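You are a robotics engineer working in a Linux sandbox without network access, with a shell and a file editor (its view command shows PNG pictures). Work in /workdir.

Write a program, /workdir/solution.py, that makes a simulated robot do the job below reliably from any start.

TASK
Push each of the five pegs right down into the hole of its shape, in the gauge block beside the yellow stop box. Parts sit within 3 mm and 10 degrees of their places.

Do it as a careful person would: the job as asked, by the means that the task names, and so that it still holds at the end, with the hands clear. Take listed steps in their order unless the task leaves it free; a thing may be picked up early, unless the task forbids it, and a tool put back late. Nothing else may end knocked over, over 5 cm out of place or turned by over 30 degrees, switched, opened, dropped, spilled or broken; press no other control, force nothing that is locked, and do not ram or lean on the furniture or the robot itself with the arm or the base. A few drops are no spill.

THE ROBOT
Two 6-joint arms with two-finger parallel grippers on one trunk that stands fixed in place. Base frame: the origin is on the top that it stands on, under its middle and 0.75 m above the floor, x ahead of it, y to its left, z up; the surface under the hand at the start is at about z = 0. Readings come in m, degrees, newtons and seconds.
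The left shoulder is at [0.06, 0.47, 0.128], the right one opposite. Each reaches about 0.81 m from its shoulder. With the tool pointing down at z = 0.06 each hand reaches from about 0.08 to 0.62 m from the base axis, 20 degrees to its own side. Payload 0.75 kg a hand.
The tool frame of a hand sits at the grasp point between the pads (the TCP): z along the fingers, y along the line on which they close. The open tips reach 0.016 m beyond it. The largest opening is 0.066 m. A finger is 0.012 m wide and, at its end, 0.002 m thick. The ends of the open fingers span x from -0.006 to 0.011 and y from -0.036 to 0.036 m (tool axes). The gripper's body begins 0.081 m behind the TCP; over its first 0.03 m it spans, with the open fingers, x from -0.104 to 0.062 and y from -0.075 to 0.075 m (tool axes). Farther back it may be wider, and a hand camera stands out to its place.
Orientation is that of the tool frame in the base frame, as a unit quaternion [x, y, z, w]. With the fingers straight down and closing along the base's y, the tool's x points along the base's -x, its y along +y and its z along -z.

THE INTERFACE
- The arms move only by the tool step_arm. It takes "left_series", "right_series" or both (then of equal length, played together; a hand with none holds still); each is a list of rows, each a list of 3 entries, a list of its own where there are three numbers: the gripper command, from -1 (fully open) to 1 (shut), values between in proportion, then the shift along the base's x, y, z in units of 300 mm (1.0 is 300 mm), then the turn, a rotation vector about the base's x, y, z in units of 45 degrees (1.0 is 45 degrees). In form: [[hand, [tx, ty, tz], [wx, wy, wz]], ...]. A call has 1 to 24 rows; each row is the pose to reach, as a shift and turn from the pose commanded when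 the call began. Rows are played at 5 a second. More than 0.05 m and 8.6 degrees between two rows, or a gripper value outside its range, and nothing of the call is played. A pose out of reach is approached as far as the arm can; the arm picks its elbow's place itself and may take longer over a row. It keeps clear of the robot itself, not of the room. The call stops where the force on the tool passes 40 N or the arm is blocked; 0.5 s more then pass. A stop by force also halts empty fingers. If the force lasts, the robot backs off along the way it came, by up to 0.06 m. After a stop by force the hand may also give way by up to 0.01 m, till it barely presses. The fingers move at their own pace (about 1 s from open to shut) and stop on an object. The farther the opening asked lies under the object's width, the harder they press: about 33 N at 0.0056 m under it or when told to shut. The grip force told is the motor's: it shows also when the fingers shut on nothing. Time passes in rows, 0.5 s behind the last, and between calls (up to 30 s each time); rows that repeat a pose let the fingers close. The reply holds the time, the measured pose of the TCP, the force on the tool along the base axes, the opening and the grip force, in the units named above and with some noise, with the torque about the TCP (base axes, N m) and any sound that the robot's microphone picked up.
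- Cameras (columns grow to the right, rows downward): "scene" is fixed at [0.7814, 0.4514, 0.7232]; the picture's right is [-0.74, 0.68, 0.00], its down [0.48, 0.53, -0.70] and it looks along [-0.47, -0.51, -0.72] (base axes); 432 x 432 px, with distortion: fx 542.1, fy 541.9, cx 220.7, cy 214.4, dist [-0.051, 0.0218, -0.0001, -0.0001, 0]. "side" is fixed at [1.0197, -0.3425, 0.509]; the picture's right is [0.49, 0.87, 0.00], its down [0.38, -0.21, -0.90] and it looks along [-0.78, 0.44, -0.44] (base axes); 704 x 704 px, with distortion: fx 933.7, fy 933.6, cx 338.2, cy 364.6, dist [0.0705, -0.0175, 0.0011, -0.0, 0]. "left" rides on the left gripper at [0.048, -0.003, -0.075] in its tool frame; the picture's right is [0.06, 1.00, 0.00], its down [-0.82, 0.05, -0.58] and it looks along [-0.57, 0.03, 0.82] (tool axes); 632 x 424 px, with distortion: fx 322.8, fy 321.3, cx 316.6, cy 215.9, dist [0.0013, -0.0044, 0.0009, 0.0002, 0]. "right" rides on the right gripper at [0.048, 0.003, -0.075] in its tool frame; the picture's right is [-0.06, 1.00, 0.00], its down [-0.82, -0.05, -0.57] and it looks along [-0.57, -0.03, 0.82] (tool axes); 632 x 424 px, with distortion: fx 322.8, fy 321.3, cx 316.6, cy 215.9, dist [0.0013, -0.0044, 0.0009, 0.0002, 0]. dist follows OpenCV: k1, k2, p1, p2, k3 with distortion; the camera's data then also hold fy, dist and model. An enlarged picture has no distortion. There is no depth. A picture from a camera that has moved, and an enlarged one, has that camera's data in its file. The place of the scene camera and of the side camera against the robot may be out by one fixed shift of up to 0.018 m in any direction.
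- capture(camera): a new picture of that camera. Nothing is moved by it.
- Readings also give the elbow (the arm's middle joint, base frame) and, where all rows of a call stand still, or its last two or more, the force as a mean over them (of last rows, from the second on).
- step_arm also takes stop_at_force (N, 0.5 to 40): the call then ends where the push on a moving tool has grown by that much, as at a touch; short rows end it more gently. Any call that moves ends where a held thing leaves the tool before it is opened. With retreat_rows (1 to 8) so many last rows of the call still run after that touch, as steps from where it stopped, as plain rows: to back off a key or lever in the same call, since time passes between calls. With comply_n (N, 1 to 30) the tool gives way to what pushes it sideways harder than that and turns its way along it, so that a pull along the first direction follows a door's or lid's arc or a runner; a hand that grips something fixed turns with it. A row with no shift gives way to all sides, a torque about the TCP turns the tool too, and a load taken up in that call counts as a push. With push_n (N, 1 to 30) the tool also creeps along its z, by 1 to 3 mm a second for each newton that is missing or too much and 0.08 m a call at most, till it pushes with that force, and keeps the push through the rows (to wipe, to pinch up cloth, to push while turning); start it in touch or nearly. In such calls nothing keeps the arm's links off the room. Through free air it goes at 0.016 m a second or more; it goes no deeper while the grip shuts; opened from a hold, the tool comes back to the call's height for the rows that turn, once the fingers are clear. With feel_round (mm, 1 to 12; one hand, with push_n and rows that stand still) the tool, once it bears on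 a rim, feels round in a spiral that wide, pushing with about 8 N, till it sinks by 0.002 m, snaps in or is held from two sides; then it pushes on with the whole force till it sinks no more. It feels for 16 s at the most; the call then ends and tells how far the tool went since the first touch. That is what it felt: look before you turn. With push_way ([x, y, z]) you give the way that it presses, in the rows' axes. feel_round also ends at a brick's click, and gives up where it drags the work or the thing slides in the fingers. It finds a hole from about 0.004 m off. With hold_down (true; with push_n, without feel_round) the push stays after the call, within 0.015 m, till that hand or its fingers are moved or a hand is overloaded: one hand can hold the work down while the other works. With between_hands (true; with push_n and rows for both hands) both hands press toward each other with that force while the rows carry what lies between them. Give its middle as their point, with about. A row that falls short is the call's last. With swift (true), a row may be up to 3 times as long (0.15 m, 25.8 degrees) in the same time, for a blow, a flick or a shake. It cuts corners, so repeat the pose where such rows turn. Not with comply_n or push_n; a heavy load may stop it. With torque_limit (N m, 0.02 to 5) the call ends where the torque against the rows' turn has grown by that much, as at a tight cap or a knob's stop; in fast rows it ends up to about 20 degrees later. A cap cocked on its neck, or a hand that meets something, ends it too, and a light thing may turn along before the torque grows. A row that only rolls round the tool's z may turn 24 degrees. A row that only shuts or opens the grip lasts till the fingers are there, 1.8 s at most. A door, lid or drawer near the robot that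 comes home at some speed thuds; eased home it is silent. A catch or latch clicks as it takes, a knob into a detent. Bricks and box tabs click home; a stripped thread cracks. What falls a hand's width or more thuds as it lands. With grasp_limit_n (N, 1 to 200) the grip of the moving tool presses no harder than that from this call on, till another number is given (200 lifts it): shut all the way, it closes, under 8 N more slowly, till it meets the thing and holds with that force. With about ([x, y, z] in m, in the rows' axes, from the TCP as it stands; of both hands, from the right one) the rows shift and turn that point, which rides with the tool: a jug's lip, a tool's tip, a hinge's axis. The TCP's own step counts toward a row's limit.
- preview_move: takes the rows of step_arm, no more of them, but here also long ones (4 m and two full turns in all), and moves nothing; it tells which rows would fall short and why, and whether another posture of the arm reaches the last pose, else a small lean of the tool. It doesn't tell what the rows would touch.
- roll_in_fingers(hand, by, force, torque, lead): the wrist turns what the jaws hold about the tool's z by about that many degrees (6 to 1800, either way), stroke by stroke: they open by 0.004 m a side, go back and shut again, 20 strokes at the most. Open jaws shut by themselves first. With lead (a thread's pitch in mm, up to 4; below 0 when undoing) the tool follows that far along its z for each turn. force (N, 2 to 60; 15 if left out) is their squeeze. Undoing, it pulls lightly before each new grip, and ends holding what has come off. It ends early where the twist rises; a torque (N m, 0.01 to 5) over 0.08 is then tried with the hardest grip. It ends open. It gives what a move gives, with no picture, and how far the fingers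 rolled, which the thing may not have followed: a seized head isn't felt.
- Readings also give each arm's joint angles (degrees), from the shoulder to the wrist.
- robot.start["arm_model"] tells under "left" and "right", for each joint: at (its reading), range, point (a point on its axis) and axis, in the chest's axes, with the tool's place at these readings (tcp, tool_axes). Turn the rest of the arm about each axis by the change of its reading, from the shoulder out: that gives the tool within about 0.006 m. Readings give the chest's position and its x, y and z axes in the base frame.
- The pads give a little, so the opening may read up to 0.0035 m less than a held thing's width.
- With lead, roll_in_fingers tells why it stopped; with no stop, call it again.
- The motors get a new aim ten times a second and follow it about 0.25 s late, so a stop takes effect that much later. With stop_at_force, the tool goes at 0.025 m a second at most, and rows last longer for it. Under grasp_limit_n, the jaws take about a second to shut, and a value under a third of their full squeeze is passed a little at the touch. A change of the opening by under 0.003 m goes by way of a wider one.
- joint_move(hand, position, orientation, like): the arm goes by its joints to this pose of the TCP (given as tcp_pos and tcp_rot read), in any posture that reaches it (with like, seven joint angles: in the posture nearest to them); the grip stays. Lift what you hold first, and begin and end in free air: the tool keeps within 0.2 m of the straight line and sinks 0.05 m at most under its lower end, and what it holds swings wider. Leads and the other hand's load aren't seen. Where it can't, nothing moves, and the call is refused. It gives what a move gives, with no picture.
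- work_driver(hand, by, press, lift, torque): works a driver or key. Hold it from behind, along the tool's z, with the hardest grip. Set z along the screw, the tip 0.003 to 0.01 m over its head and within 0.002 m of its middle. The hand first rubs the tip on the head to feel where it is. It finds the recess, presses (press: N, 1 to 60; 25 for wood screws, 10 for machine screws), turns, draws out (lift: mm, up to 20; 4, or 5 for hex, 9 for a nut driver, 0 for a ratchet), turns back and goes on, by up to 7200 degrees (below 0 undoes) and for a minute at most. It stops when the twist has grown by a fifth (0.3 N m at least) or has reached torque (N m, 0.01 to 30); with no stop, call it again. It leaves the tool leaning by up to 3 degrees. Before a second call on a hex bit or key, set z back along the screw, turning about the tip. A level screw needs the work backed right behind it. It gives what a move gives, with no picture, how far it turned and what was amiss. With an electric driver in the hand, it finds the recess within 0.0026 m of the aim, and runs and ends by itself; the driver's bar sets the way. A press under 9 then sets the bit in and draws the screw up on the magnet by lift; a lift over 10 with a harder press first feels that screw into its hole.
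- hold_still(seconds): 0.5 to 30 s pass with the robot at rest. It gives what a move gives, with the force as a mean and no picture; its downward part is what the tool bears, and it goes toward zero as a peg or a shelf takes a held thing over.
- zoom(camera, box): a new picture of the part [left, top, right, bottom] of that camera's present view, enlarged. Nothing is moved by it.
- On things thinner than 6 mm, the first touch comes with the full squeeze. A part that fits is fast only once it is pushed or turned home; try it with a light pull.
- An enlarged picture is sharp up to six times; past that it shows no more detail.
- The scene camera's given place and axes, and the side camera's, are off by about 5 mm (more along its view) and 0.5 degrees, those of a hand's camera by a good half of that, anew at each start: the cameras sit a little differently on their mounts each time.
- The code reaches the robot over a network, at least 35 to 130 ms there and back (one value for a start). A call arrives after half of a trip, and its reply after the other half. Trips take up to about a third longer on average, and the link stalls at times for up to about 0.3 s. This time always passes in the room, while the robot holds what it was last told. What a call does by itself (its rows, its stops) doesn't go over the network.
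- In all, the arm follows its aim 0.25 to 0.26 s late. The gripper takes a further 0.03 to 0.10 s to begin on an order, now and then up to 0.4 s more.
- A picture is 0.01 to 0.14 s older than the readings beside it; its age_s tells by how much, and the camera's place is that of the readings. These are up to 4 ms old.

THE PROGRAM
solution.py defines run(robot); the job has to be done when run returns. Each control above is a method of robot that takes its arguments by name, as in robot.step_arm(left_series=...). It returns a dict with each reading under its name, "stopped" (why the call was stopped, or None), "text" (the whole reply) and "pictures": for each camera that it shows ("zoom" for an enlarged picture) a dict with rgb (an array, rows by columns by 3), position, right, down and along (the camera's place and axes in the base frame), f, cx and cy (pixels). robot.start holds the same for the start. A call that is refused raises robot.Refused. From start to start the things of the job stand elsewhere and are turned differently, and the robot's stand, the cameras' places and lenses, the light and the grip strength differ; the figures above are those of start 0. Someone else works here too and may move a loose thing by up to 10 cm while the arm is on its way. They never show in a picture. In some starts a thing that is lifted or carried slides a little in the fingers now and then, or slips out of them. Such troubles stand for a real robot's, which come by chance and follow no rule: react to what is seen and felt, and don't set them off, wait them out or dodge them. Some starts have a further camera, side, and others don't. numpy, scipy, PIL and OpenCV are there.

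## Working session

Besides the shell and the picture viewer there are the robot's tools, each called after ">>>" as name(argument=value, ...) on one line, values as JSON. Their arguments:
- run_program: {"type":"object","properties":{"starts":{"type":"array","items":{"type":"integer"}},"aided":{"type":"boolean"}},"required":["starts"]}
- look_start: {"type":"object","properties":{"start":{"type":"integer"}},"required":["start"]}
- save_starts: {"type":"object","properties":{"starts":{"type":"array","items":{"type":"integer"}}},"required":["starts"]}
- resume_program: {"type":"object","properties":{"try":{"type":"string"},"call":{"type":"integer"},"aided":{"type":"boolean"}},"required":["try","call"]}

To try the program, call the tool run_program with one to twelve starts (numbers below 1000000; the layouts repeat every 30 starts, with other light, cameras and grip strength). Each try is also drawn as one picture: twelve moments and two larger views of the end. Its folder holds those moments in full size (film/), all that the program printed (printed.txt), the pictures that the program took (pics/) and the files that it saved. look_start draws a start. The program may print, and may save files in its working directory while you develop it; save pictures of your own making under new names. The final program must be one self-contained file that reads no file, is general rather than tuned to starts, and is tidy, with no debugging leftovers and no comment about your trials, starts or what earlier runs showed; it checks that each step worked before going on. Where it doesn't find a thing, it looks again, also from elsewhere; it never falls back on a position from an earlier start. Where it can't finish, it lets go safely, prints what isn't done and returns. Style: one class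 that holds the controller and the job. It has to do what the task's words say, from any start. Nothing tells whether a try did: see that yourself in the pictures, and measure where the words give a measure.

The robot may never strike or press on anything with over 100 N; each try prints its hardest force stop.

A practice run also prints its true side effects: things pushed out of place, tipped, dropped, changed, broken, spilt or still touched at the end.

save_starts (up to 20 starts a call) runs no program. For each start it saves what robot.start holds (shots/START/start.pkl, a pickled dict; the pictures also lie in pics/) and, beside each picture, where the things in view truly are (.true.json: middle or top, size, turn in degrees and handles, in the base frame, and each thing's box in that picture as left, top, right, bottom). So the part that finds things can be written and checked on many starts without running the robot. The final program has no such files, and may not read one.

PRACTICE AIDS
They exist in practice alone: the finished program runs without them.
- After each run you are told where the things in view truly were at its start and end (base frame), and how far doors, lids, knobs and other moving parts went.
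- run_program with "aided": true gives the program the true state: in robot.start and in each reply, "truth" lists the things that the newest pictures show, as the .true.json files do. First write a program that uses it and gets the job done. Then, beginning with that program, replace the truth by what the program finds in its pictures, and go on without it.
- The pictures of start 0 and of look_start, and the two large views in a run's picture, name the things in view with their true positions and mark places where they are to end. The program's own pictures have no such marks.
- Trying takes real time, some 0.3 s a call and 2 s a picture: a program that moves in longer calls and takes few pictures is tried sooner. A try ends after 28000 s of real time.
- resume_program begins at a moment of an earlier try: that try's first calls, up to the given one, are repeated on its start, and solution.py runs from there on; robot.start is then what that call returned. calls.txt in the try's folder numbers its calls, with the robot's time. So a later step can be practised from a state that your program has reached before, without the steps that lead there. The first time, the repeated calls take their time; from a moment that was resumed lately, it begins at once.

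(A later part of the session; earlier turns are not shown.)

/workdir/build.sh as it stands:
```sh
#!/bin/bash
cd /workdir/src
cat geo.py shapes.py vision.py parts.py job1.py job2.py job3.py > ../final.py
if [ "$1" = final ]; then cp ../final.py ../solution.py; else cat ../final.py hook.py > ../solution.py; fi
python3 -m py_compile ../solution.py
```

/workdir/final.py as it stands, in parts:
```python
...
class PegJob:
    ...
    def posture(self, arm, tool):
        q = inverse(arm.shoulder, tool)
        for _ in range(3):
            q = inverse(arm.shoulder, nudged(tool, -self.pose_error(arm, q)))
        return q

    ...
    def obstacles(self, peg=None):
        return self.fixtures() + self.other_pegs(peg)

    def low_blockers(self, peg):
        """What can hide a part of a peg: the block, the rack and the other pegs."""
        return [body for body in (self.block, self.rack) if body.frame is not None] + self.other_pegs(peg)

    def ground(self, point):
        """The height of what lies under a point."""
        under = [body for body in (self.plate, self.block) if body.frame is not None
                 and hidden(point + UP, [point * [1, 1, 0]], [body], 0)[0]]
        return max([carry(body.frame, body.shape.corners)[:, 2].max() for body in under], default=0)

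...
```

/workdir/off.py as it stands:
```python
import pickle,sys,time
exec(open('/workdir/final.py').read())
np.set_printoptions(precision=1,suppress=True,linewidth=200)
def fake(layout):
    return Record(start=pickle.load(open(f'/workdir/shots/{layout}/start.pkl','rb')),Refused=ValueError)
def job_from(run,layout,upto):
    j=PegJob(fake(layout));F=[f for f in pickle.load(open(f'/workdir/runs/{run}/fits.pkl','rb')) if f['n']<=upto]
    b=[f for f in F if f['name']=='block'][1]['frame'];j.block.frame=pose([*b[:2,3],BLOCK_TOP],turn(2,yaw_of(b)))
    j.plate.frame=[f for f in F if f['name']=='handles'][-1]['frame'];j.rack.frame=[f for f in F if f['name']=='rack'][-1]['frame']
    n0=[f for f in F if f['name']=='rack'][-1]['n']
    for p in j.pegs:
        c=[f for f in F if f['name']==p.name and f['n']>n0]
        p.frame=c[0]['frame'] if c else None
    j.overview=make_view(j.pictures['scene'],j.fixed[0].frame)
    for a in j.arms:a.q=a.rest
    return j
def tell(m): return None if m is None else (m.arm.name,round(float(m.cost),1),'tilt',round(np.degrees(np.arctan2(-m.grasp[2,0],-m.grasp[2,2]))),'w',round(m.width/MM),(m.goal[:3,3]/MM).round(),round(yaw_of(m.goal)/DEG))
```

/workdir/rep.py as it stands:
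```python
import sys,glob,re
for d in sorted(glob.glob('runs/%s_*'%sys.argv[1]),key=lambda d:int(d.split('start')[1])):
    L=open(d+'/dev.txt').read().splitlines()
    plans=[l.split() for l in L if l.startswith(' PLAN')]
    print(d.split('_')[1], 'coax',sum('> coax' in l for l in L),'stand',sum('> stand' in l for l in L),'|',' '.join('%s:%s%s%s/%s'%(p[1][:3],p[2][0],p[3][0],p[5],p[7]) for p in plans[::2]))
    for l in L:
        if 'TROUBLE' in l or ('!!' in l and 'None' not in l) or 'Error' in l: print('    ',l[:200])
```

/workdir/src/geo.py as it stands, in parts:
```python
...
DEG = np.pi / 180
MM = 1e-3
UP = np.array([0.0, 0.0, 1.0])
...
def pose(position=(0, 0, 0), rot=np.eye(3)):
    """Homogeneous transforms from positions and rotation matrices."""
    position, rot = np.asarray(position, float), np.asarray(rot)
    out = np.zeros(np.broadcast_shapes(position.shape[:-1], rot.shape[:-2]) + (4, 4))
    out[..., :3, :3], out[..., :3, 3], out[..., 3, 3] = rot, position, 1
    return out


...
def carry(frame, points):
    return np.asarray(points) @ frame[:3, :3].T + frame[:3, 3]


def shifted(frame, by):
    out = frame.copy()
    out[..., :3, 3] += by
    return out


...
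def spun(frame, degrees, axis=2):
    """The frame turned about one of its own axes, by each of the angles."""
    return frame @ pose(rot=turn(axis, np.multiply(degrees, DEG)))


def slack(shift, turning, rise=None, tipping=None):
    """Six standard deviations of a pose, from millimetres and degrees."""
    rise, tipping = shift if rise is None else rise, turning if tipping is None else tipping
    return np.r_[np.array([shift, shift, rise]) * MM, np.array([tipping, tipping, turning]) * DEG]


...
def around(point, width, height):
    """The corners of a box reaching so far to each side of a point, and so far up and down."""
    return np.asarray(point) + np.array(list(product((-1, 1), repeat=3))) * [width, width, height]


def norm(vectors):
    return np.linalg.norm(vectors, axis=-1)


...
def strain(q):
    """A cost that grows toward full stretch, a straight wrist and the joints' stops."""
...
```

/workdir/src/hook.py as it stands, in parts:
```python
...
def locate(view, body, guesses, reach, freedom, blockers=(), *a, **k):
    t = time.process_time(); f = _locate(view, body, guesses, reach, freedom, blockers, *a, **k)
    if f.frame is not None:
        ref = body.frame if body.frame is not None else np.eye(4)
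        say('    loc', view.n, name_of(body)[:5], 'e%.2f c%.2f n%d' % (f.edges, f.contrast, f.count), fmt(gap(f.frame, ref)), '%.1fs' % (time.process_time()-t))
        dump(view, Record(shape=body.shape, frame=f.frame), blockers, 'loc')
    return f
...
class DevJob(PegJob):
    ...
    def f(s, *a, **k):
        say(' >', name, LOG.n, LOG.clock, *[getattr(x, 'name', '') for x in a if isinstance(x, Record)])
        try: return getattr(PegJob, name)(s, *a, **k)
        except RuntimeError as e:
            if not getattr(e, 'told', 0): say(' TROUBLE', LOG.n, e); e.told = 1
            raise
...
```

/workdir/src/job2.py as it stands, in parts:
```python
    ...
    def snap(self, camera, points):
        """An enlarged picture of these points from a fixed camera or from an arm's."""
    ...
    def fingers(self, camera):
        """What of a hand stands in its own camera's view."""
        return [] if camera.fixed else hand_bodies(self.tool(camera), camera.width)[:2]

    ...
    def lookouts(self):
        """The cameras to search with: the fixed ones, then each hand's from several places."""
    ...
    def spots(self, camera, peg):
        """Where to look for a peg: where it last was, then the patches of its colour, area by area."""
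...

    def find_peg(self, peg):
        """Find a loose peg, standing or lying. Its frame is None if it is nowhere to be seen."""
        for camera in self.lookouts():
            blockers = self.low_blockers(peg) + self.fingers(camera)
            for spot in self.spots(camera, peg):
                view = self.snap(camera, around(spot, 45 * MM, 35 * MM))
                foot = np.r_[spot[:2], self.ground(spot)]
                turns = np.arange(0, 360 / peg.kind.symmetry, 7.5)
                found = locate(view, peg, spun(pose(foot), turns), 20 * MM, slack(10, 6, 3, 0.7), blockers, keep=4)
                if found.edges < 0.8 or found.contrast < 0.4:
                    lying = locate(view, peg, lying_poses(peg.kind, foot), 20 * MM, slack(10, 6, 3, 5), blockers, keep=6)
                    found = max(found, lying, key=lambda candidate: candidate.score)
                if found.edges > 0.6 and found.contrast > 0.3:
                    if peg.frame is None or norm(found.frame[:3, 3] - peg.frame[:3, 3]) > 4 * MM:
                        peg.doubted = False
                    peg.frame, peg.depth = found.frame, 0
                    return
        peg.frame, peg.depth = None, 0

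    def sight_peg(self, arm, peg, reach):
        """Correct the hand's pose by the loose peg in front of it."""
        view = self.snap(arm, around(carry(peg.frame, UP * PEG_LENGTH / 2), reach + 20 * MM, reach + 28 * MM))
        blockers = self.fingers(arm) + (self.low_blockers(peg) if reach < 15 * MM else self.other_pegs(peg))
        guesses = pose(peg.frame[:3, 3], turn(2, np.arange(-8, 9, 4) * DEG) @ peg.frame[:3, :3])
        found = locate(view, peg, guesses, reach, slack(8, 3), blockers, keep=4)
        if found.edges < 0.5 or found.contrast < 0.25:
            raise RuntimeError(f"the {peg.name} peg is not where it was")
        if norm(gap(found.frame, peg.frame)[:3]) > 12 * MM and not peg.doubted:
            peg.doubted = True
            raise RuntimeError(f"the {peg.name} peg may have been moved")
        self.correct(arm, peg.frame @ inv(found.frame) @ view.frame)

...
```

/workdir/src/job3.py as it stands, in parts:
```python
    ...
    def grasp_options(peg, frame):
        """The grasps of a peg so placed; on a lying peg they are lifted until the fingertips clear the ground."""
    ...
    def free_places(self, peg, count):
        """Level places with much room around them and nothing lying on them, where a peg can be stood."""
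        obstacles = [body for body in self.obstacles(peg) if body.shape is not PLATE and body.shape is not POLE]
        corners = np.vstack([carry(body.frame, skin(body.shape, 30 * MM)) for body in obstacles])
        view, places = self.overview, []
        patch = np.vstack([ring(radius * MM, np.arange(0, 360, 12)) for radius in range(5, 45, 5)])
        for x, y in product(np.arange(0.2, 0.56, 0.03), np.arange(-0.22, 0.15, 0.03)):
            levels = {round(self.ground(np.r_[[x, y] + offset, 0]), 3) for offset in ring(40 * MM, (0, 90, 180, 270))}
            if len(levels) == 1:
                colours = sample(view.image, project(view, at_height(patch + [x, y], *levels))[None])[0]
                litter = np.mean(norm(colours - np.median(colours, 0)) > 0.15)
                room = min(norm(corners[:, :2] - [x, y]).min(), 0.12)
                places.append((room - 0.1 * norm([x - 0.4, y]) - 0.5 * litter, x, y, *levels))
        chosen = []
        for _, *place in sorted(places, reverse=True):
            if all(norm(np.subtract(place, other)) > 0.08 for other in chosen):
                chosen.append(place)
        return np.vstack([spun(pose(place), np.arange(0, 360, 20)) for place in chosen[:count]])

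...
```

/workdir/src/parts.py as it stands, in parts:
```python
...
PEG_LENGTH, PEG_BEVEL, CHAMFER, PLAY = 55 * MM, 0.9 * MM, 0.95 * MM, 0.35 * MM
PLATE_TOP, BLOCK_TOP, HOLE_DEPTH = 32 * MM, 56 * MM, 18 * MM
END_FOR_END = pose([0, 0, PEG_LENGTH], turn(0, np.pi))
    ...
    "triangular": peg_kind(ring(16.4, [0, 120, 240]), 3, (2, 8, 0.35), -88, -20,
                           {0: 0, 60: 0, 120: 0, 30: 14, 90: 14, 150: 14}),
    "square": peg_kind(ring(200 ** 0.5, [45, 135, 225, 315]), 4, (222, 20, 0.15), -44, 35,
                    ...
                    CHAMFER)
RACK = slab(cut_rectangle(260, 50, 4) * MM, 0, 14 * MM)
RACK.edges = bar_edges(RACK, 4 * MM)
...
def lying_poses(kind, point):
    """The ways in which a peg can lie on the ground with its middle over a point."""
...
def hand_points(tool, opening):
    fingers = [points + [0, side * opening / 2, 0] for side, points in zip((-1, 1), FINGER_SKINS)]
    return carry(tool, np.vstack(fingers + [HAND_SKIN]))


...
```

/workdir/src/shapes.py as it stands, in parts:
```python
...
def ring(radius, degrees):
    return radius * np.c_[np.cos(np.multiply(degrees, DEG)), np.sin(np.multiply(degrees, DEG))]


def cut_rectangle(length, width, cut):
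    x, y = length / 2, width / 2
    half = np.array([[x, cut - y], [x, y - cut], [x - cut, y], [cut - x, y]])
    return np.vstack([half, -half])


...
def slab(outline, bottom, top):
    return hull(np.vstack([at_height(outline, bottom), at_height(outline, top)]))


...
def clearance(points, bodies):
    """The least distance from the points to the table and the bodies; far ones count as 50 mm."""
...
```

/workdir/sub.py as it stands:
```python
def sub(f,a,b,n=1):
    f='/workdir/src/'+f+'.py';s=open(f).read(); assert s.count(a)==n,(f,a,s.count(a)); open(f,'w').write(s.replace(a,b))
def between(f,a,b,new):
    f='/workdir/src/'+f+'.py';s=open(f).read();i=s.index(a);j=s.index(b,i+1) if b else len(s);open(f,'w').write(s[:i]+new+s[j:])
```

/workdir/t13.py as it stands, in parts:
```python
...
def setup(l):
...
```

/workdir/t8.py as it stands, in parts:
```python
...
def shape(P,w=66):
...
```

```bash
cd /workdir && cat > t14.py <<'E'
from t13 import *
j=setup(28);p=j.pegs[0];p.frame=[f for f in pickle.load(open('runs/009_start58/fits.pkl','rb')) if f['name']=='triangular'][1]['frame']
print(j.plate.frame[:3,3]*1e3,j.rack.frame[:3,3]*1e3)
for s in (p.frame,p.frame@END_FOR_END):
    g=j.grasp_options(p,s);print('top at',carry(s,UP*PEG_LENGTH)*1e3)
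    for k in np.argsort(g.costs)[:9]:
        T=s@g.frames[k]
        print(round(g.costs[k],1),round(g.tilts[k]/DEG),T[:3,3]*1e3,[round(float(strain(j.posture(a,T))),1) for a in j.arms],[round(1e3*clearance(hand_points(T,g.widths[k]+16*MM),[b]),1) for b in j.obstacles(p)])
E
python3 t14.py
```

```text
[376.95 118.81   0.  ] [288. -54.   0.]
top at [ 370.74 -136.2     8.04]
0.1 80 [ 364.74 -133.73   15.91] [inf, 0.1] [np.float64(0.3), np.float64(0.3), np.float64(0.3), np.float64(-15.5), np.float64(0.3), np.float64(-14.8), np.float64(0.3), np.float64(0.3), np.float64(0.3), np.float64(0.3), np.float64(0.3)]
0.2 75 [ 365.41 -134.     15.73] [inf, 0.1] [np.float64(0.3), np.float64(0.3), np.float64(0.3), np.float64(-14.9), np.float64(0.3), np.float64(-14.8), np.float64(0.3), np.float64(0.3), np.float64(0.3), np.float64(0.3), np.float64(0.3)]
0.4 70 [ 366.03 -134.26   15.42] [inf, 0.1] [np.float64(0.3), np.float64(0.3), np.float64(0.3), np.float64(-15.2), np.float64(0.3), np.float64(-15.0), np.float64(0.3), np.float64(0.3), np.float64(0.3), np.float64(0.3), np.float64(0.3)]
0.6 65 [ 366.62 -134.51   15.01] [inf, 0.1] [np.float64(0.3), np.float64(0.3), np.float64(0.3), np.float64(-16.0), np.float64(0.3), np.float64(-14.8), np.float64(0.3), np.float64(0.3), np.float64(0.3), np.float64(0.3), np.float64(0.3)]
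0.6 -65 [ 360.04 -131.81   18.67] [inf, 0.6] [np.float64(0.3), np.float64(0.3), np.float64(0.3), np.float64(-15.7), np.float64(0.3), np.float64(-14.8), np.float64(0.3), np.float64(0.3), np.float64(0.3), np.float64(0.3), np.float64(0.3)]
0.9 60 [ 367.16 -134.73   14.49] [inf, 0.1] [np.float64(0.3), np.float64(0.3), np.float64(0.3), np.float64(-15.5), np.float64(0.3), np.float64(-15.0), np.float64(0.3), np.float64(0.3), np.float64(0.3), np.float64(0.3), np.float64(0.3)]
0.9 -60 [ 360.51 -132.     18.85] [inf, 0.6] [np.float64(0.3), np.float64(0.3), np.float64(0.3), np.float64(-15.9), np.float64(0.3), np.float64(-14.9), np.float64(0.3), np.float64(0.3), np.float64(0.3), np.float64(0.3), np.float64(0.3)]
1.3 55 [ 367.13 -134.73   13.85] [inf, 0.1] [np.float64(0.3), np.float64(0.3), np.float64(0.3), np.float64(-15.9), np.float64(0.3), np.float64(-14.8), np.float64(0.3), np.float64(0.3), np.float64(0.3), np.float64(0.3), np.float64(0.3)]
1.3 -55 [ 360.98 -132.19   18.89] [inf, 0.6] [np.float64(0.3), np.float64(0.3), np.float64(0.3), np.float64(-15.9), np.float64(0.3), np.float64(-14.9), np.float64(0.3), np.float64(0.3), np.float64(0.3), np.float64(0.3), np.float64(0.3)]
top at [ 319.89 -115.27    7.07]
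0.1 80 [ 325.88 -117.73   15.85] [inf, 0.3] [np.float64(0.3), np.float64(0.3), np.float64(0.3), np.float64(0.3), np.float64(0.3), np.float64(0.3), np.float64(0.3), np.float64(0.3), np.float64(0.3), np.float64(0.3), np.float64(0.3)]
0.3 75 [ 325.23 -117.47   15.62] [inf, 0.3] [np.float64(0.3), np.float64(0.3), np.float64(0.3), np.float64(0.3), np.float64(0.3), np.float64(0.3), np.float64(0.3), np.float64(0.3), np.float64(0.3), np.float64(0.3), np.float64(0.3)]
0.5 70 [ 324.62 -117.22   15.27] [15.8, 0.3] [np.float64(0.3), np.float64(0.3), np.float64(0.3), np.float64(0.3), np.float64(0.3), np.float64(0.3), np.float64(0.3), np.float64(0.3), np.float64(0.3), np.float64(0.3), np.float64(0.3)]
0.8 65 [ 324.05 -116.99   14.81] [3.3, 0.3] [np.float64(0.3), np.float64(0.3), np.float64(0.3), np.float64(0.3), np.float64(0.3), np.float64(0.3), np.float64(0.3), np.float64(0.3), np.float64(0.3), np.float64(0.3), np.float64(0.3)]
0.8 -65 [ 330.65 -119.71   18.76] [6.9, 0.4] [np.float64(0.3), np.float64(0.3), np.float64(0.3), np.float64(0.3), np.float64(0.3), np.float64(0.3), np.float64(0.3), np.float64(0.3), np.float64(0.3), np.float64(0.3), np.float64(0.3)]
1.1 60 [ 323.52 -116.78   14.24] [0.7, 0.3] [np.float64(0.3), np.float64(0.3), np.float64(0.3), np.float64(0.3), np.float64(0.3), np.float64(0.3), np.float64(0.3), np.float64(0.3), np.float64(0.3), np.float64(-2.6), np.float64(0.3)]
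1.1 -60 [ 330.18 -119.52   18.88] [0.6, 0.5] [np.float64(0.3), np.float64(0.3), np.float64(0.3), np.float64(0.3), np.float64(0.3), np.float64(0.3), np.float64(0.3), np.float64(0.3), np.float64(0.3), np.float64(0.3), np.float64(0.1)]
1.4 55 [ 323.59 -116.81   13.57] [0.5, 0.3] [np.float64(0.3), np.float64(-0.4), np.float64(0.3), np.float64(0.3), np.float64(0.3), np.float64(0.3), np.float64(0.3), np.float64(0.3), np.float64(0.3), np.float64(-7.5), np.float64(-3.6)]
1.4 -55 [ 329.71 -119.33   18.86] [0.3, 0.6] [np.float64(0.3), np.float64(-0.2), np.float64(0.3), np.float64(0.3), np.float64(0.3), np.float64(0.3), np.float64(0.3), np.float64(0.3), np.float64(0.3), np.float64(0.3), np.float64(-3.6)]
```

```bash
cd /workdir && python3 - <<'E'
from sub import *
sub('job1',"for body in (self.plate, self.block) if body.frame is not None\n","for body in (self.rack, self.plate, self.block) if body.frame is not None\n")
between('job2','    def find_peg','    def sight_peg','''    def peg_at(self, camera, peg, spot):
        """The best match for a peg that stands or lies near a spot."""
        view, blockers = self.snap(camera, around(spot, 45 * MM, 35 * MM)), self.low_blockers(peg) + self.fingers(camera)
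        ground = np.r_[spot[:2], self.ground(spot)]
        foot = ground - UP * POCKET_DEPTH * np.isclose(ground[2], RACK_TOP, atol=3 * MM)
        turns = np.arange(0, 360 / peg.kind.symmetry, 7.5)
        found = locate(view, peg, spun(pose(foot), turns), 20 * MM, slack(10, 6, 1.5, 0.7), blockers, keep=4)
        if found.edges > 0.75 and found.contrast > 0.4:
            return found
        lying = locate(view, peg, lying_poses(peg.kind, ground), 20 * MM, slack(10, 6, 3, 5), blockers, keep=6)
        if lying.score <= found.score:
            return found
        sunk = ground[2] - carry(lying.frame, peg.shape.corners)[:, 2].min()
        lying.frame = shifted(lying.frame, UP * sunk * (0 < sunk < 5 * MM))
        return lying

    def find_peg(self, peg):
        """Find a loose peg. Its frame is None if it is nowhere to be seen."""
        peg.depth = 0
        for camera in self.lookouts():
            for spot in self.spots(camera, peg):
                found = self.peg_at(camera, peg, spot)
                if found.edges > 0.6 and found.contrast > 0.3:
                    peg.doubted &= peg.frame is not None and norm(found.frame[:3, 3] - peg.frame[:3, 3]) < 4 * MM
                    peg.frame = found.frame
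                    return
        peg.frame = None

''')
sub('parts',"RACK = slab(cut_rectangle(260, 50, 4) * MM, 0, 14 * MM)","RACK_TOP, POCKET_DEPTH = 14 * MM, 10 * MM\nRACK = slab(cut_rectangle(260, 50, 4) * MM, 0, RACK_TOP)")
sub('parts',"30: 14, 90: 14, 150: 14","30: 7, 90: 7, 150: 7")
sub('job3',"for offset in ring(40 * MM, (0, 90, 180, 270))}","for offset in ring(30 * MM, (0, 90, 180, 270))}")
sub('job3',"if len(levels) == 1:","if len(levels) == 1 and levels <= {0, PLATE_TOP}:")
sub('job3',"for radius in range(5, 45, 5)])","for radius in range(5, 35, 5)])")
sub('job3',"np.arange(-0.22, 0.15, 0.03)):","np.arange(-0.22, 0.12, 0.03)):")
E
sed -i "s/if l==28:j.pegs\[0\].frame=\(.*\)$/if l==28:j.pegs[0].frame=shifted(\1,UP*1.2*MM)/" t13.py; ./build.sh; (python3 t13.py 7 20 16 6 > v/a.txt & python3 t13.py 28 29 0 10 > v/b.txt; wait); cat v/a.txt v/b.txt
```

```text
7 tri:rS c18 t20 w25 @470,-10 | tri:lD c15 t60 w28 bend29 | squ:lD c6 t60 w20 bend36
20 fla:lS c16 t15 w12 @440,50 | fla:lD c14 t65 w28 bend38 | hal:lS c10 t30 w28 @440,50
16 tri:lS c10 t15 w25 @410,20 | tri:lD c8 t65 w25 bend31 | squ:lD c6 t55 w20 bend35
6 tri:rD c6 t60 w25 bend38 | fla:lD c7 t40 w28 bend75
28 tri:rS c11 t70 w28 @440,80
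29 tri:lS c3 t25 w25 @500,20 | hex:lD c8 t45 w27 bend42
0 fla:lS c5 t15 w12 @440,50
10 hal:lD c8 t35 w28 bend33 | hex:rS c5 t30 w23 @410,50 | tri:lD c4 t25 w25 bend36
```

>>> run_program(starts=[88,67,80,59,40,41])

```text
start 88: the program ran to its end; ended at 950 s after 510 calls; force stops 0; side effects: none; picture: runs/010_start88/film.png
truly, at the start (base frame, m): gauge block middle [0.565, 0.131, 0.044], turned -91.0 degrees; triangular peg middle [0.342, -0.128, 0.006], turned 67.0 degrees; square peg middle [0.293, 0.107, 0.028], turned 117.0 degrees; hexagonal peg middle [0.252, -0.195, 0.028], turned -180.0 degrees; half-round peg middle [0.221, -0.06, 0.028], turned 28.0 degrees; flat peg middle [0.289, -0.054, 0.032], turned -93.0 degrees; peg rack middle [0.288, -0.054, 0.007], turned -93.0 degrees; yellow box stop release knob middle [0.443, 0.339, 0.124], turned to -0.0 degrees (shut 0.0, open 40.0); yellow box stop button middle [0.443, 0.339, 0.112], slid to -0.0 (shut 0.0, open 0.005); green practice cube middle [0.243, 0.297, 0.018], turned -88.0 degrees; hex key middle [0.245, 0.19, 0.003], turned -86.0 degrees; yellow stop box middle [0.443, 0.346, 0.073], turned -89.0 degrees; black practice cube middle [0.281, 0.335, 0.018], turned -89.0 degrees; blue practice cube middle [0.243, 0.335, 0.018], turned -90.0 degrees; cube tray middle [0.262, 0.335, 0.008], turned -90.0 degrees; yellow practice cube middle [0.281, 0.373, 0.018], turned -91.0 degrees
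truly, at the end (base frame, m): gauge block middle [0.565, 0.131, 0.044], turned -91.0 degrees; triangular peg middle [0.352, -0.11, 0.006], turned 56.0 degrees; square peg middle [0.566, 0.175, 0.066], turned 124.0 degrees; hexagonal peg middle [0.565, 0.131, 0.066], turned -131.0 degrees; half-round peg middle [0.564, 0.087, 0.066], turned -20.0 degrees; flat peg middle [0.564, 0.043, 0.066], turned -146.0 degrees; thumb screw middle [0.275, 0.484, 0.015], turned -90.0 degrees; thumb screw middle [0.275, 0.52, 0.015], turned -90.0 degrees; thumb screw middle [0.275, 0.448, 0.015], turned -90.0 degrees; yellow practice cube middle [0.281, 0.373, 0.018], turned -91.0 degrees; yellow box stop release knob middle [0.443, 0.339, 0.124], turned to -0.0 degrees (shut 0.0, open 40.0); red practice cube middle [0.243, 0.373, 0.018], turned -92.0 degrees; yellow box stop button middle [0.443, 0.339, 0.112], slid to -0.0 (shut 0.0, open 0.005); black practice cube middle [0.281, 0.335, 0.018], turned -89.0 degrees; blue practice cube middle [0.243, 0.335, 0.018], turned -90.0 degrees; cube tray middle [0.262, 0.335, 0.008], turned -90.0 degrees
truly, parts that move: yellow box stop release knob turns from 0 (shut) to 40 (open) degrees: -0 at the start, -0 to -0 on the way, -0 at the end; yellow box stop button slides from 0 (shut) to 5 (open) mm: -0 at the start, -0 to -0 on the way, -0 at the end; laptop enter key slides from 0 (shut) to 1 (open) mm: -0 at the start, -0 to -0 on the way, -0 at the end; turntable power switch turns from 0 (shut) to 60 (open) degrees: 0 at the start, 0 to 0 on the way, 0 at the end; laptop lid turns from 0 (shut) to 113 (open) degrees: 113.1 at the start, 113.1 to 113.1 on the way, 113.1 at the end; turntable disc turns from 0 (shut) to 360 (open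) degrees: 0 at the start, 0 to 0 on the way, 0 at the end; turntable mode switch turns from 0 (shut) to 60 (open) degrees: 0 at the start, 0 to 0 on the way, 0 at the end; turntable speed switch turns from 0 (shut) to 60 (open) degrees: 0 at the start, 0 to 0 on the way, 0 at the end
Trouble: the right arm was stopped: stopped in row 6 (right hand): the held thing left the tool; the commanded pose is now the measured one
Trouble: the fingers missed the triangular peg
Trouble: the fingers missed the triangular peg
Trouble: the right arm was stopped: stopped in row 5 (right hand): the held thing left the tool; the commanded pose is now the measured one
Trouble: the fingers missed the triangular peg
Trouble: the fingers missed the triangular peg
Trouble: the fingers missed the triangular peg
Trouble: the fingers missed the triangular peg
Trouble: the left arm was stopped: stopped in row 3 (left hand): the held thing left the tool; the commanded pose is now the measured one
Not pushed right down: the triangular peg(s).
depths [0.0, 18.0, 17.3, 18.6, 18.2] calls 510 clock 943.6

start 67: the program ran to its end; ended at 507 s after 295 calls; force stops 0; side effects: none; picture: runs/010_start67/film.png
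truly, at the start (base frame, m): gauge block middle [0.602, 0.074, 0.044], turned 166.0 degrees; triangular peg middle [0.332, -0.08, 0.028], turned 4.0 degrees; square peg middle [0.28, 0.05, 0.032], turned -90.0 degrees; hexagonal peg middle [0.221, -0.156, 0.028], turned 72.0 degrees; half-round peg middle [0.218, 0.022, 0.028], turned 95.0 degrees; flat peg middle [0.28, -0.05, 0.032], turned -90.0 degrees; yellow box stop release knob middle [0.446, 0.327, 0.124], turned to -0.0 degrees (shut 0.0, open 40.0); yellow box stop button middle [0.446, 0.327, 0.112], slid to -0.0 (shut 0.0, open 0.005); yellow stop box middle [0.446, 0.334, 0.073], turned -88.0 degrees; peg rack middle [0.28, -0.05, 0.007], turned -90.0 degrees; black practice cube middle [0.281, 0.335, 0.018], turned -89.0 degrees; green practice cube middle [0.243, 0.297, 0.018], turned -88.0 degrees; blue practice cube middle [0.243, 0.335, 0.018], turned -90.0 degrees; yellow practice cube middle [0.281, 0.373, 0.018], turned -91.0 degrees; cube tray middle [0.262, 0.335, 0.008], turned -90.0 degrees; hex key middle [0.245, 0.19, 0.003], turned -86.0 degrees
truly, at the end (base frame, m): gauge block middle [0.602, 0.074, 0.044], turned 166.0 degrees; triangular peg middle [0.684, 0.055, 0.066], turned -35.0 degrees; square peg middle [0.645, 0.063, 0.066], turned -69.0 degrees; hexagonal peg middle [0.602, 0.074, 0.066], turned 125.0 degrees; half-round peg middle [0.56, 0.085, 0.066], turned -125.0 degrees; flat peg middle [0.517, 0.095, 0.066], turned -69.0 degrees; thumb screw middle [0.275, 0.484, 0.015], turned -90.0 degrees; thumb screw middle [0.275, 0.52, 0.015], turned -90.0 degrees; thumb screw middle [0.275, 0.448, 0.015], turned -90.0 degrees; yellow practice cube middle [0.281, 0.373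, 0.018], turned -91.0 degrees; red practice cube middle [0.243, 0.373, 0.018], turned -92.0 degrees; yellow box stop release knob middle [0.446, 0.327, 0.124], turned to -0.0 degrees (shut 0.0, open 40.0); yellow box stop button middle [0.446, 0.327, 0.112], slid to -0.0 (shut 0.0, open 0.005); black practice cube middle [0.281, 0.335, 0.018], turned -89.0 degrees; blue practice cube middle [0.243, 0.335, 0.018], turned -90.0 degrees; cube tray middle [0.262, 0.335, 0.008], turned -90.0 degrees
truly, parts that move: yellow box stop release knob turns from 0 (shut) to 40 (open) degrees: -0 at the start, -0 to -0 on the way, -0 at the end; yellow box stop button slides from 0 (shut) to 5 (open) mm: -0 at the start, -0 to -0 on the way, -0 at the end; turntable power switch turns from 0 (shut) to 60 (open) degrees: 0 at the start, 0 to 0 on the way, 0 at the end; laptop lid turns from 0 (shut) to 113 (open) degrees: 113.1 at the start, 113.1 to 113.1 on the way, 113.1 at the end; turntable disc turns from 0 (shut) to 360 (open) degrees: 0 at the start, 0 to 0 on the way, 0 at the end; turntable mode switch turns from 0 (shut) to 60 (open) degrees: 0 at the start, 0 to 0 on the way, 0 at the end; turntable speed switch turns from 0 (shut) to 60 (open) degrees: 0 at the start, 0 to 0 on the way, 0 at the end; laptop enter key slides from 0 (shut) to 1 (open) mm: -0 at the start, -0 to -0 on the way, -0 at the end
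All five pegs are right down.
depths [18.6, 18.5, 16.8, 18.6, 16.9] calls 295 clock 501.0

start 80: the program ran to its end; ended at 849 s after 453 calls; force stops 0; side effects: none; picture: runs/010_start80/film.png
truly, at the start (base frame, m): gauge block middle [0.608, 0.097, 0.044], turned -35.0 degrees; triangular peg middle [0.207, -0.059, 0.028], turned -22.0 degrees; square peg middle [0.271, 0.044, 0.032], turned -91.0 degrees; hexagonal peg middle [0.325, -0.13, 0.028], turned 105.0 degrees; half-round peg middle [0.332, -0.012, 0.028], turned -148.0 degrees; flat peg middle [0.27, -0.056, 0.032], turned -91.0 degrees; yellow box stop release knob middle [0.454, 0.325, 0.124], turned to -0.0 degrees (shut 0.0, open 40.0); yellow box stop button middle [0.454, 0.325, 0.112], slid to -0.0 (shut 0.0, open 0.005); yellow stop box middle [0.454, 0.332, 0.073], turned -91.0 degrees; black practice cube middle [0.281, 0.335, 0.018], turned -89.0 degrees; peg rack middle [0.27, -0.056, 0.007], turned -91.0 degrees; green practice cube middle [0.243, 0.297, 0.018], turned -88.0 degrees; yellow practice cube middle [0.281, 0.373, 0.018], turned -91.0 degrees; blue practice cube middle [0.243, 0.335, 0.018], turned -90.0 degrees; cube tray middle [0.262, 0.335, 0.008], turned -90.0 degrees; red practice cube middle [0.243, 0.373, 0.018], turned -92.0 degrees
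truly, at the end (base frame, m): gauge block middle [0.608, 0.097, 0.044], turned -35.0 degrees; triangular peg middle [0.532, 0.148, 0.066], turned 5.0 degrees; square peg middle [0.572, 0.123, 0.066], turned 0.0 degrees; hexagonal peg middle [0.608, 0.098, 0.066], turned 105.0 degrees; half-round peg middle [0.453, 0.038, 0.042], turned -9.0 degrees; flat peg middle [0.68, 0.046, 0.066], turned -90.0 degrees; thumb screw middle [0.275, 0.484, 0.015], turned -90.0 degrees; thumb screw middle [0.275, 0.52, 0.015], turned -90.0 degrees; thumb screw middle [0.275, 0.448, 0.015], turned -90.0 degrees; yellow practice cube middle [0.281, 0.373, 0.018], turned -91.0 degrees; red practice cube middle [0.243, 0.373, 0.018], turned -92.0 degrees; yellow box stop release knob middle [0.454, 0.325, 0.124], turned to -0.0 degrees (shut 0.0, open 40.0); yellow box stop button middle [0.454, 0.325, 0.112], slid to -0.0 (shut 0.0, open 0.005); black practice cube middle [0.281, 0.335, 0.018], turned -89.0 degrees; blue practice cube middle [0.243, 0.335, 0.018], turned -90.0 degrees; cube tray middle [0.262, 0.335, 0.008], turned -90.0 degrees
truly, parts that move: yellow box stop release knob turns from 0 (shut) to 40 (open) degrees: -0 at the start, -0 to -0 on the way, -0 at the end; yellow box stop button slides from 0 (shut) to 5 (open) mm: -0 at the start, -0 to -0 on the way, -0 at the end; turntable power switch turns from 0 (shut) to 60 (open) degrees: 0 at the start, 0 to 0 on the way, 0 at the end; laptop lid turns from 0 (shut) to 113 (open) degrees: 113.1 at the start, 113.1 to 113.1 on the way, 113.1 at the end; turntable disc turns from 0 (shut) to 360 (open) degrees: 0 at the start, 0 to 0 on the way, 0 at the end; turntable mode switch turns from 0 (shut) to 60 (open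) degrees: 0 at the start, 0 to 0 on the way, 0 at the end; turntable speed switch turns from 0 (shut) to 60 (open) degrees: 0 at the start, 0 to 0 on the way, 0 at the end; mouse wheel turns from 0 (shut) to 360 (open) degrees: -0 at the start, -0 to -0 on the way, -0 at the end
Trouble: the left arm was stopped: stopped in row 10 (left hand): the held thing left the tool; the commanded pose is now the measured one
Trouble: the fingers missed the half-round peg
Trouble: the half-round peg is not where it was
Trouble: the half-round peg is not where it was
Trouble: the half-round peg is not where it was
Trouble: the half-round peg is not where it was
Trouble: the half-round peg is not where it was
Trouble: the half-round peg is not where it was
Trouble: the half-round peg is not where it was
Not pushed right down: the half-round peg(s).
depths [17.7, 18.0, 19.1, 0.0, 17.9] calls 453 clock 842.7

start 59: the program ran to its end; ended at 577 s after 342 calls; force stops 0; side effects: none; picture: runs/010_start59/film.png
truly, at the start (base frame, m): gauge block middle [0.578, 0.156, 0.044], turned 126.0 degrees; triangular peg middle [0.25, -0.107, 0.032], turned -86.0 degrees; square peg middle [0.223, 0.102, 0.028], turned -141.0 degrees; hexagonal peg middle [0.318, -0.186, 0.028], turned 12.0 degrees; half-round peg middle [0.32, 0.009, 0.028], turned 0.0 degrees; flat peg middle [0.247, -0.061, 0.032], turned -86.0 degrees; peg rack middle [0.247, -0.061, 0.007], turned -86.0 degrees; yellow box stop release knob middle [0.454, 0.36, 0.124], turned to -0.0 degrees (shut 0.0, open 40.0); green practice cube middle [0.243, 0.297, 0.018], turned -88.0 degrees; hex key middle [0.245, 0.19, 0.003], turned -86.0 degrees; black practice cube middle [0.281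, 0.335, 0.018], turned -89.0 degrees; blue practice cube middle [0.243, 0.335, 0.018], turned -90.0 degrees; cube tray middle [0.262, 0.335, 0.008], turned -90.0 degrees; yellow practice cube middle [0.281, 0.373, 0.018], turned -91.0 degrees; red practice cube middle [0.243, 0.373, 0.018], turned -92.0 degrees; yellow stop box middle [0.454, 0.367, 0.073], turned -92.0 degrees
truly, at the end (base frame, m): gauge block middle [0.578, 0.156, 0.044], turned 126.0 degrees; triangular peg middle [0.629, 0.09, 0.066], turned -74.0 degrees; square peg middle [0.604, 0.121, 0.066], turned -109.0 degrees; hexagonal peg middle [0.578, 0.156, 0.066], turned 87.0 degrees; half-round peg middle [0.552, 0.191, 0.066], turned -163.0 degrees; flat peg middle [0.526, 0.227, 0.066], turned -109.0 degrees; thumb screw middle [0.275, 0.484, 0.015], turned -90.0 degrees; thumb screw middle [0.275, 0.52, 0.015], turned -90.0 degrees; thumb screw middle [0.275, 0.448, 0.015], turned -90.0 degrees; yellow box stop release knob middle [0.454, 0.36, 0.124], turned to -0.0 degrees (shut 0.0, open 40.0); yellow practice cube middle [0.281, 0.373, 0.018], turned -91.0 degrees; red practice cube middle [0.243, 0.373, 0.018], turned -92.0 degrees; black practice cube middle [0.281, 0.335, 0.018], turned -89.0 degrees; blue practice cube middle [0.243, 0.335, 0.018], turned -90.0 degrees; yellow stop box middle [0.454, 0.367, 0.073], turned -92.0 degrees; cube tray middle [0.262, 0.335, 0.008], turned -90.0 degrees
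truly, parts that move: yellow box stop release knob turns from 0 (shut) to 40 (open) degrees: -0 at the start, -0 to -0 on the way, -0 at the end; yellow box stop button slides from 0 (shut) to 5 (open) mm: -0 at the start, -0 to -0 on the way, -0 at the end; laptop lid turns from 0 (shut) to 113 (open) degrees: 113.1 at the start, 113.1 to 113.1 on the way, 113.1 at the end; laptop enter key slides from 0 (shut) to 1 (open) mm: -0 at the start, -0 to -0 on the way, -0 at the end; mouse wheel turns from 0 (shut) to 360 (open) degrees: -0 at the start, -0 to -0 on the way, -0 at the end; laptop power key slides from 0 (shut) to 1 (open) mm: -0 at the start, -0 to -0 on the way, -0 at the end
All five pegs are right down.
depths [17.9, 17.4, 18.0, 18.1, 18.1] calls 342 clock 573.6

start 40: the program ran to its end; ended at 492 s after 301 calls; force stops 0; side effects: none; picture: runs/010_start40/film.png
truly, at the start (base frame, m): gauge block middle [0.575, 0.119, 0.044], turned 22.0 degrees; triangular peg middle [0.329, -0.05, 0.028], turned -6.0 degrees; square peg middle [0.23, 0.076, 0.028], turned -105.0 degrees; hexagonal peg middle [0.333, -0.204, 0.028], turned 50.0 degrees; half-round peg middle [0.23, -0.05, 0.028], turned 143.0 degrees; flat peg middle [0.28, -0.05, 0.032], turned -90.0 degrees; peg rack middle [0.28, -0.05, 0.007], turned -90.0 degrees; yellow box stop release knob middle [0.444, 0.366, 0.124], turned to -0.0 degrees (shut 0.0, open 40.0); green practice cube middle [0.243, 0.297, 0.018], turned -88.0 degrees; hex key middle [0.245, 0.19, 0.003], turned -86.0 degrees; black practice cube middle [0.281, 0.335, 0.018], turned -89.0 degrees; blue practice cube middle [0.243, 0.335, 0.018], turned -90.0 degrees; yellow stop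 box middle [0.444, 0.374, 0.073], turned -90.0 degrees; cube tray middle [0.262, 0.335, 0.008], turned -90.0 degrees; yellow practice cube middle [0.281, 0.373, 0.018], turned -91.0 degrees; red practice cube middle [0.243, 0.373, 0.018], turned -92.0 degrees
truly, at the end (base frame, m): gauge block middle [0.575, 0.118, 0.044], turned 22.0 degrees; triangular peg middle [0.492, 0.081, 0.066], turned 62.0 degrees; square peg middle [0.535, 0.102, 0.066], turned -32.0 degrees; hexagonal peg middle [0.575, 0.118, 0.066], turned 104.0 degrees; half-round peg middle [0.616, 0.135, 0.066], turned 94.0 degrees; flat peg middle [0.657, 0.152, 0.066], turned -32.0 degrees; thumb screw middle [0.275, 0.484, 0.015], turned -90.0 degrees; thumb screw middle [0.275, 0.52, 0.015], turned -90.0 degrees; yellow box stop release knob middle [0.444, 0.366, 0.124], turned to -0.0 degrees (shut 0.0, open 40.0); thumb screw middle [0.275, 0.448, 0.015], turned -90.0 degrees; yellow practice cube middle [0.281, 0.373, 0.018], turned -91.0 degrees; red practice cube middle [0.243, 0.373, 0.018], turned -92.0 degrees; yellow stop box middle [0.444, 0.374, 0.073], turned -90.0 degrees; black practice cube middle [0.281, 0.335, 0.018], turned -89.0 degrees; blue practice cube middle [0.243, 0.335, 0.018], turned -90.0 degrees; cube tray middle [0.262, 0.335, 0.008], turned -90.0 degrees
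truly, parts that move: yellow box stop release knob turns from 0 (shut) to 40 (open) degrees: -0 at the start, -0 to -0 on the way, -0 at the end; yellow box stop button slides from 0 (shut) to 5 (open) mm: -0 at the start, -0 to -0 on the way, -0 at the end; turntable power switch turns from 0 (shut) to 60 (open) degrees: 0 at the start, 0 to 0 on the way, 0 at the end; laptop lid turns from 0 (shut) to 113 (open) degrees: 113.1 at the start, 113.1 to 113.1 on the way, 113.1 at the end; turntable disc turns from 0 (shut) to 360 (open) degrees: 0 at the start, 0 to 0 on the way, 0 at the end; laptop enter key slides from 0 (shut) to 1 (open) mm: -0 at the start, -0 to -0 on the way, -0 at the end; laptop power key slides from 0 (shut) to 1 (open) mm: -0 at the start, -0 to -0 on the way, -0 at the end; mouse wheel turns from 0 (shut) to 360 (open) degrees: -0 at the start, -0 to -0 on the way, -0 at the end
All five pegs are right down.
depths [18.0, 18.0, 19.3, 16.6, 17.4] calls 301 clock 484.1

start 41: the program ran to its end; ended at 481 s after 294 calls; force stops 0; side effects: none; picture: runs/010_start41/film.png
truly, at the start (base frame, m): gauge block middle [0.542, 0.074, 0.044], turned -20.0 degrees; triangular peg middle [0.28, -0.096, 0.032], turned -90.0 degrees; square peg middle [0.222, 0.1, 0.028], turned 20.0 degrees; hexagonal peg middle [0.305, -0.21, 0.028], turned 93.0 degrees; half-round peg middle [0.321, 0.053, 0.028], turned 34.0 degrees; flat peg middle [0.28, -0.05, 0.032], turned -90.0 degrees; yellow box stop release knob middle [0.448, 0.303, 0.124], turned to -0.0 degrees (shut 0.0, open 40.0); yellow box stop button middle [0.448, 0.303, 0.112], slid to -0.0 (shut 0.0, open 0.005); peg rack middle [0.28, -0.05, 0.007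], turned -90.0 degrees; hex key middle [0.245, 0.19, 0.003], turned -86.0 degrees; yellow stop box middle [0.448, 0.31, 0.073], turned -85.0 degrees; green practice cube middle [0.243, 0.297, 0.018], turned -88.0 degrees; black practice cube middle [0.281, 0.335, 0.018], turned -89.0 degrees; blue practice cube middle [0.243, 0.335, 0.018], turned -90.0 degrees; cube tray middle [0.262, 0.335, 0.008], turned -90.0 degrees; yellow practice cube middle [0.281, 0.373, 0.018], turned -91.0 degrees
truly, at the end (base frame, m): gauge block middle [0.542, 0.074, 0.044], turned -20.0 degrees; triangular peg middle [0.461, 0.107, 0.066], turned -100.0 degrees; square peg middle [0.501, 0.089, 0.066], turned 16.0 degrees; hexagonal peg middle [0.543, 0.074, 0.066], turned 60.0 degrees; half-round peg middle [0.584, 0.059, 0.066], turned 51.0 degrees; flat peg middle [0.625, 0.044, 0.066], turned -76.0 degrees; thumb screw middle [0.275, 0.484, 0.015], turned -90.0 degrees; thumb screw middle [0.275, 0.52, 0.015], turned -90.0 degrees; thumb screw middle [0.275, 0.448, 0.015], turned -90.0 degrees; yellow practice cube middle [0.281, 0.373, 0.018], turned -91.0 degrees; red practice cube middle [0.243, 0.373, 0.018], turned -92.0 degrees; black practice cube middle [0.281, 0.335, 0.018], turned -89.0 degrees; blue practice cube middle [0.243, 0.335, 0.018], turned -90.0 degrees; yellow box stop release knob middle [0.448, 0.303, 0.124], turned to -0.0 degrees (shut 0.0, open 40.0); yellow box stop button middle [0.448, 0.303, 0.112], slid to -0.0 (shut 0.0, open 0.005); cube tray middle [0.262, 0.335, 0.008], turned -90.0 degrees
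truly, parts that move: yellow box stop release knob turns from 0 (shut) to 40 (open) degrees: -0 at the start, -0 to -0 on the way, -0 at the end; yellow box stop button slides from 0 (shut) to 5 (open) mm: -0 at the start, -0 to -0 on the way, -0 at the end; laptop lid turns from 0 (shut) to 113 (open) degrees: 113.1 at the start, 113.1 to 113.1 on the way, 113.1 at the end; turntable power switch turns from 0 (shut) to 60 (open) degrees: 0 at the start, 0 to 0 on the way, 0 at the end; turntable disc turns from 0 (shut) to 360 (open) degrees: 0 at the start, 0 to 0 on the way, 0 at the end; turntable mode switch turns from 0 (shut) to 60 (open) degrees: 0 at the start, 0 to 0 on the way, 0 at the end; mouse wheel turns from 0 (shut) to 360 (open) degrees: -0 at the start, -0 to -0 on the way, -0 at the end; laptop enter key slides from 0 (shut) to 1 (open) mm: -0 at the start, -0 to -0 on the way, -0 at the end
All five pegs are right down.
depths [17.1, 18.5, 18.5, 17.0, 18.0] calls 294 clock 474.6
```

```bash
cd /workdir; python3 rep.py 010 | grep ^start | cut -c1-200; awk '/held thing/{p=1} p' runs/010_start80/dev.txt | grep -v "joint\|  loc .* \(block\|rack\|trian\|squar\|hexag\|flat\)\|SEAT\|FOUND.* \(tri\|squ\|hex\|flat\)" | awk '/> fetch .* (tri|squ|hex)/{s=1} /> survey/{s=0} !s' | cut -c1-130 | head -42
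```

```text
start40 coax 3 stand 0 | fla:ld1.3/40 hal:ld6.5/35 hex:ld6.5/60 squ:ld0.1/15 tri:ld2.7/30
start41 coax 2 stand 0 | fla:ld5.8/60 hal:ld1.6/35 hex:ld3.0/50 squ:ld0.0/15 tri:ld0.1/20
start59 coax 4 stand 1 | tri:ls3.1/15 tri:ld1.1/40 squ:ld0.5/30 hex:ld3.3/45 hal:ld1.0/10 fla:ld0.3/15
start67 coax 2 stand 1 | tri:rs18.0/25 tri:ld15.7/65 squ:ld5.8/60 hex:ld0.7/35 hal:ld0.7/25 fla:ld0.1/15
start80 coax 1 stand 2 | fla:ls15.5/15 fla:ld13.5/65 hal:ls6.5/5 hal:ld2.7/50 hal:rs17.7/70 hex:ld1.6/35 squ:ld0.4/25 tri:ld0.0/15 hal:ls27.3/-60 hal:ls28.2/-60 hal:ls27.9/-60
start88 coax 4 stand 0 | fla:ld2.0/35 hal:ld3.5/25 hex:ld1.2/40 squ:ld0.0/15 tri:rs11.3/70 tri:rs11.3/70 tri:rs11.3/70 tri:rs11.3/70 tri:ls11.3/-60
  !! 157 step_arm stopped in row 10 (left hand): the held thing left the tool; the commanded pose is now the measured one ['heard:
 TROUBLE 157 the left arm was stopped: stopped in row 10 (left hand): the held thing left the tool; the commanded pose is now the 
 > retreat 157 264.3 left
 > retreat 158 265.5 right
 > survey 158 265.5
   mv 159 l miss [-0.3  0.4  1.1 -0.1  0.1 -0. ] q [-58.  42.  34.  32.  96. -84.] w65.7 {'free': False}
   mv 161 l miss [-1.4 -0.1  1.8  0.2 -0.4 -0.4] q [  7. -15. 100.   0.  95.   8.] w65.7 
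    loc 167 half- e0.30 c0.44 n118 [ 21.1 -18.3 -92.5  -6.  -16.  -74.5] 0.7s
    loc 167 half- e0.32 c0.32 n132 [  52.6    5.8  -79.5   80.5   68.6 -138.3] 2.6s
    loc 169 half- e0.39 c0.65 n122 [ 23.3 -22.6 -92.4  16.6  -8.7  98.6] 0.7s
    loc 169 half- e0.83 c1.00 n128 [ 14.8 -12.5 -77.   30.8  72.  -53.1] 2.6s
 FOUND 169 half-round (array([443.,  56.,  48.]), 91)
 > fetch 170 273.1 half-round
 PLAN half-round right staged cost 17.7 tilt 70 w 20 [530. -40.  32.] 8.1s
   mv 171 r miss [-0.4 -0.8 -0.3  0.1 -0.1 -0.1] q [42. 51. 45. 23. 64. 85.] w65.9 
    loc 172 half- e0.80 c0.67 n102 [ 0.4  0.5 -7.   1.4 -2.9  0.6] 0.5s
   mv 173 r miss [ 0.5 -1.7 -1.3 -0.1  0.2 -0.2] q [43. 52. 51. 24. 54. 82.] w36.0 
    loc 174 half- e0.74 c0.61 n71 [ 1.2 -0.1  2.7  0.1 -0.3 -0.7] 0.3s
   mv 175 r miss [ 0.3 -0.5 -1.5 -0.2 -0.   0. ] q [43. 52. 51. 24. 53. 83.] w36.0 
   mv 176 r miss [ 1.6 -0.5  4.2  0.3 -0.2 -0. ] q [44. 56. 48. 24. 52. 83.] w36.2 
   mv 177 r miss [ 1.9  0.4  3.9  0.5 -0.4 -0.2] q [44. 56. 48. 24. 52. 83.] w35.9 
   mv 178 r miss [ 1.7  0.2  3.7  0.4 -0.2 -0.4] q [44. 56. 48. 24. 52. 83.] w35.1 
   mv 179 r miss [ 1.7  0.3  3.8  0.4 -0.5 -0.2] q [44. 56. 48. 24. 52. 83.] w35.3 
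   mv 180 r miss [ 1.7  0.4  3.8  0.2 -0.3 -0.1] q [44. 56. 48. 24. 52. 83.] w35.3 
    loc 181 half- e0.75 c0.67 n73 [ 0.1  1.3  2.5 -0.5 -1.2 -0.2] 0.3s
   mv 182 r miss [ 1.7 -0.8  0.3 -0.1 -0.3 -0.4] q [45. 56. 48. 22. 51. 84.] w35.3 
   mv 183 r miss [ 1.2 -0.3  0.3  0.  -0.4 -0. ] q [45. 56. 48. 22. 51. 84.] w35.2 
   mv 184 r miss [-0.1  0.   0.3  0.  -0.   0.2] q [45. 56. 48. 22. 52. 84.] w35.5 
 TROUBLE 186 the fingers missed the half-round peg
 > retreat 186 315.2 left
 > retreat 186 315.2 right
   mv 187 r miss [ -2.1  -1.3 -16.5  -1.3   1.2   0.1] q [43. 51. 50. 22. 57. 84.] w36.4 {'free': False}
 > survey 187 317.0
   mv 188 r miss [-1.4  0.3  0.7  0.3 -0.1  0.2] q [ -8. -15. 100.   0.  95.  -8.] w65.8 
    loc 194 half- e0.46 c0.63 n117 [ 28.9 -29.9 -16.1 -80.  -43.9 -13.8] 0.9s
    loc 194 half- e0.78 c1.00 n147 [  34.3  -40.    -5.2 -133.4 -109.7   48.1] 2.7s
 FOUND 194 half-round (array([477.,  16.,  43.]), 88)
 > fetch 195 322.0 half-round
 PLAN half-round left staged cost 20.3 tilt -60 w 28 [410.  80.  32.] 8.7s
   mv 196 l miss [ 2.   0.5 -0.7  0.4 -0.2 -0. ] q [-56.  33.  75.  26.  48. -15.] w65.7 
    loc 197 half- e0.57 c0.73 n158 [-0.3  1.3 -7.7 -0.8 -1.3  1.7] 0.5s
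   mv 198 l miss [ 0.   0.6  1.1  0.3  0.1 -0. ] q [-56.  37.  78.  31.  43. -22.] w43.5 
```

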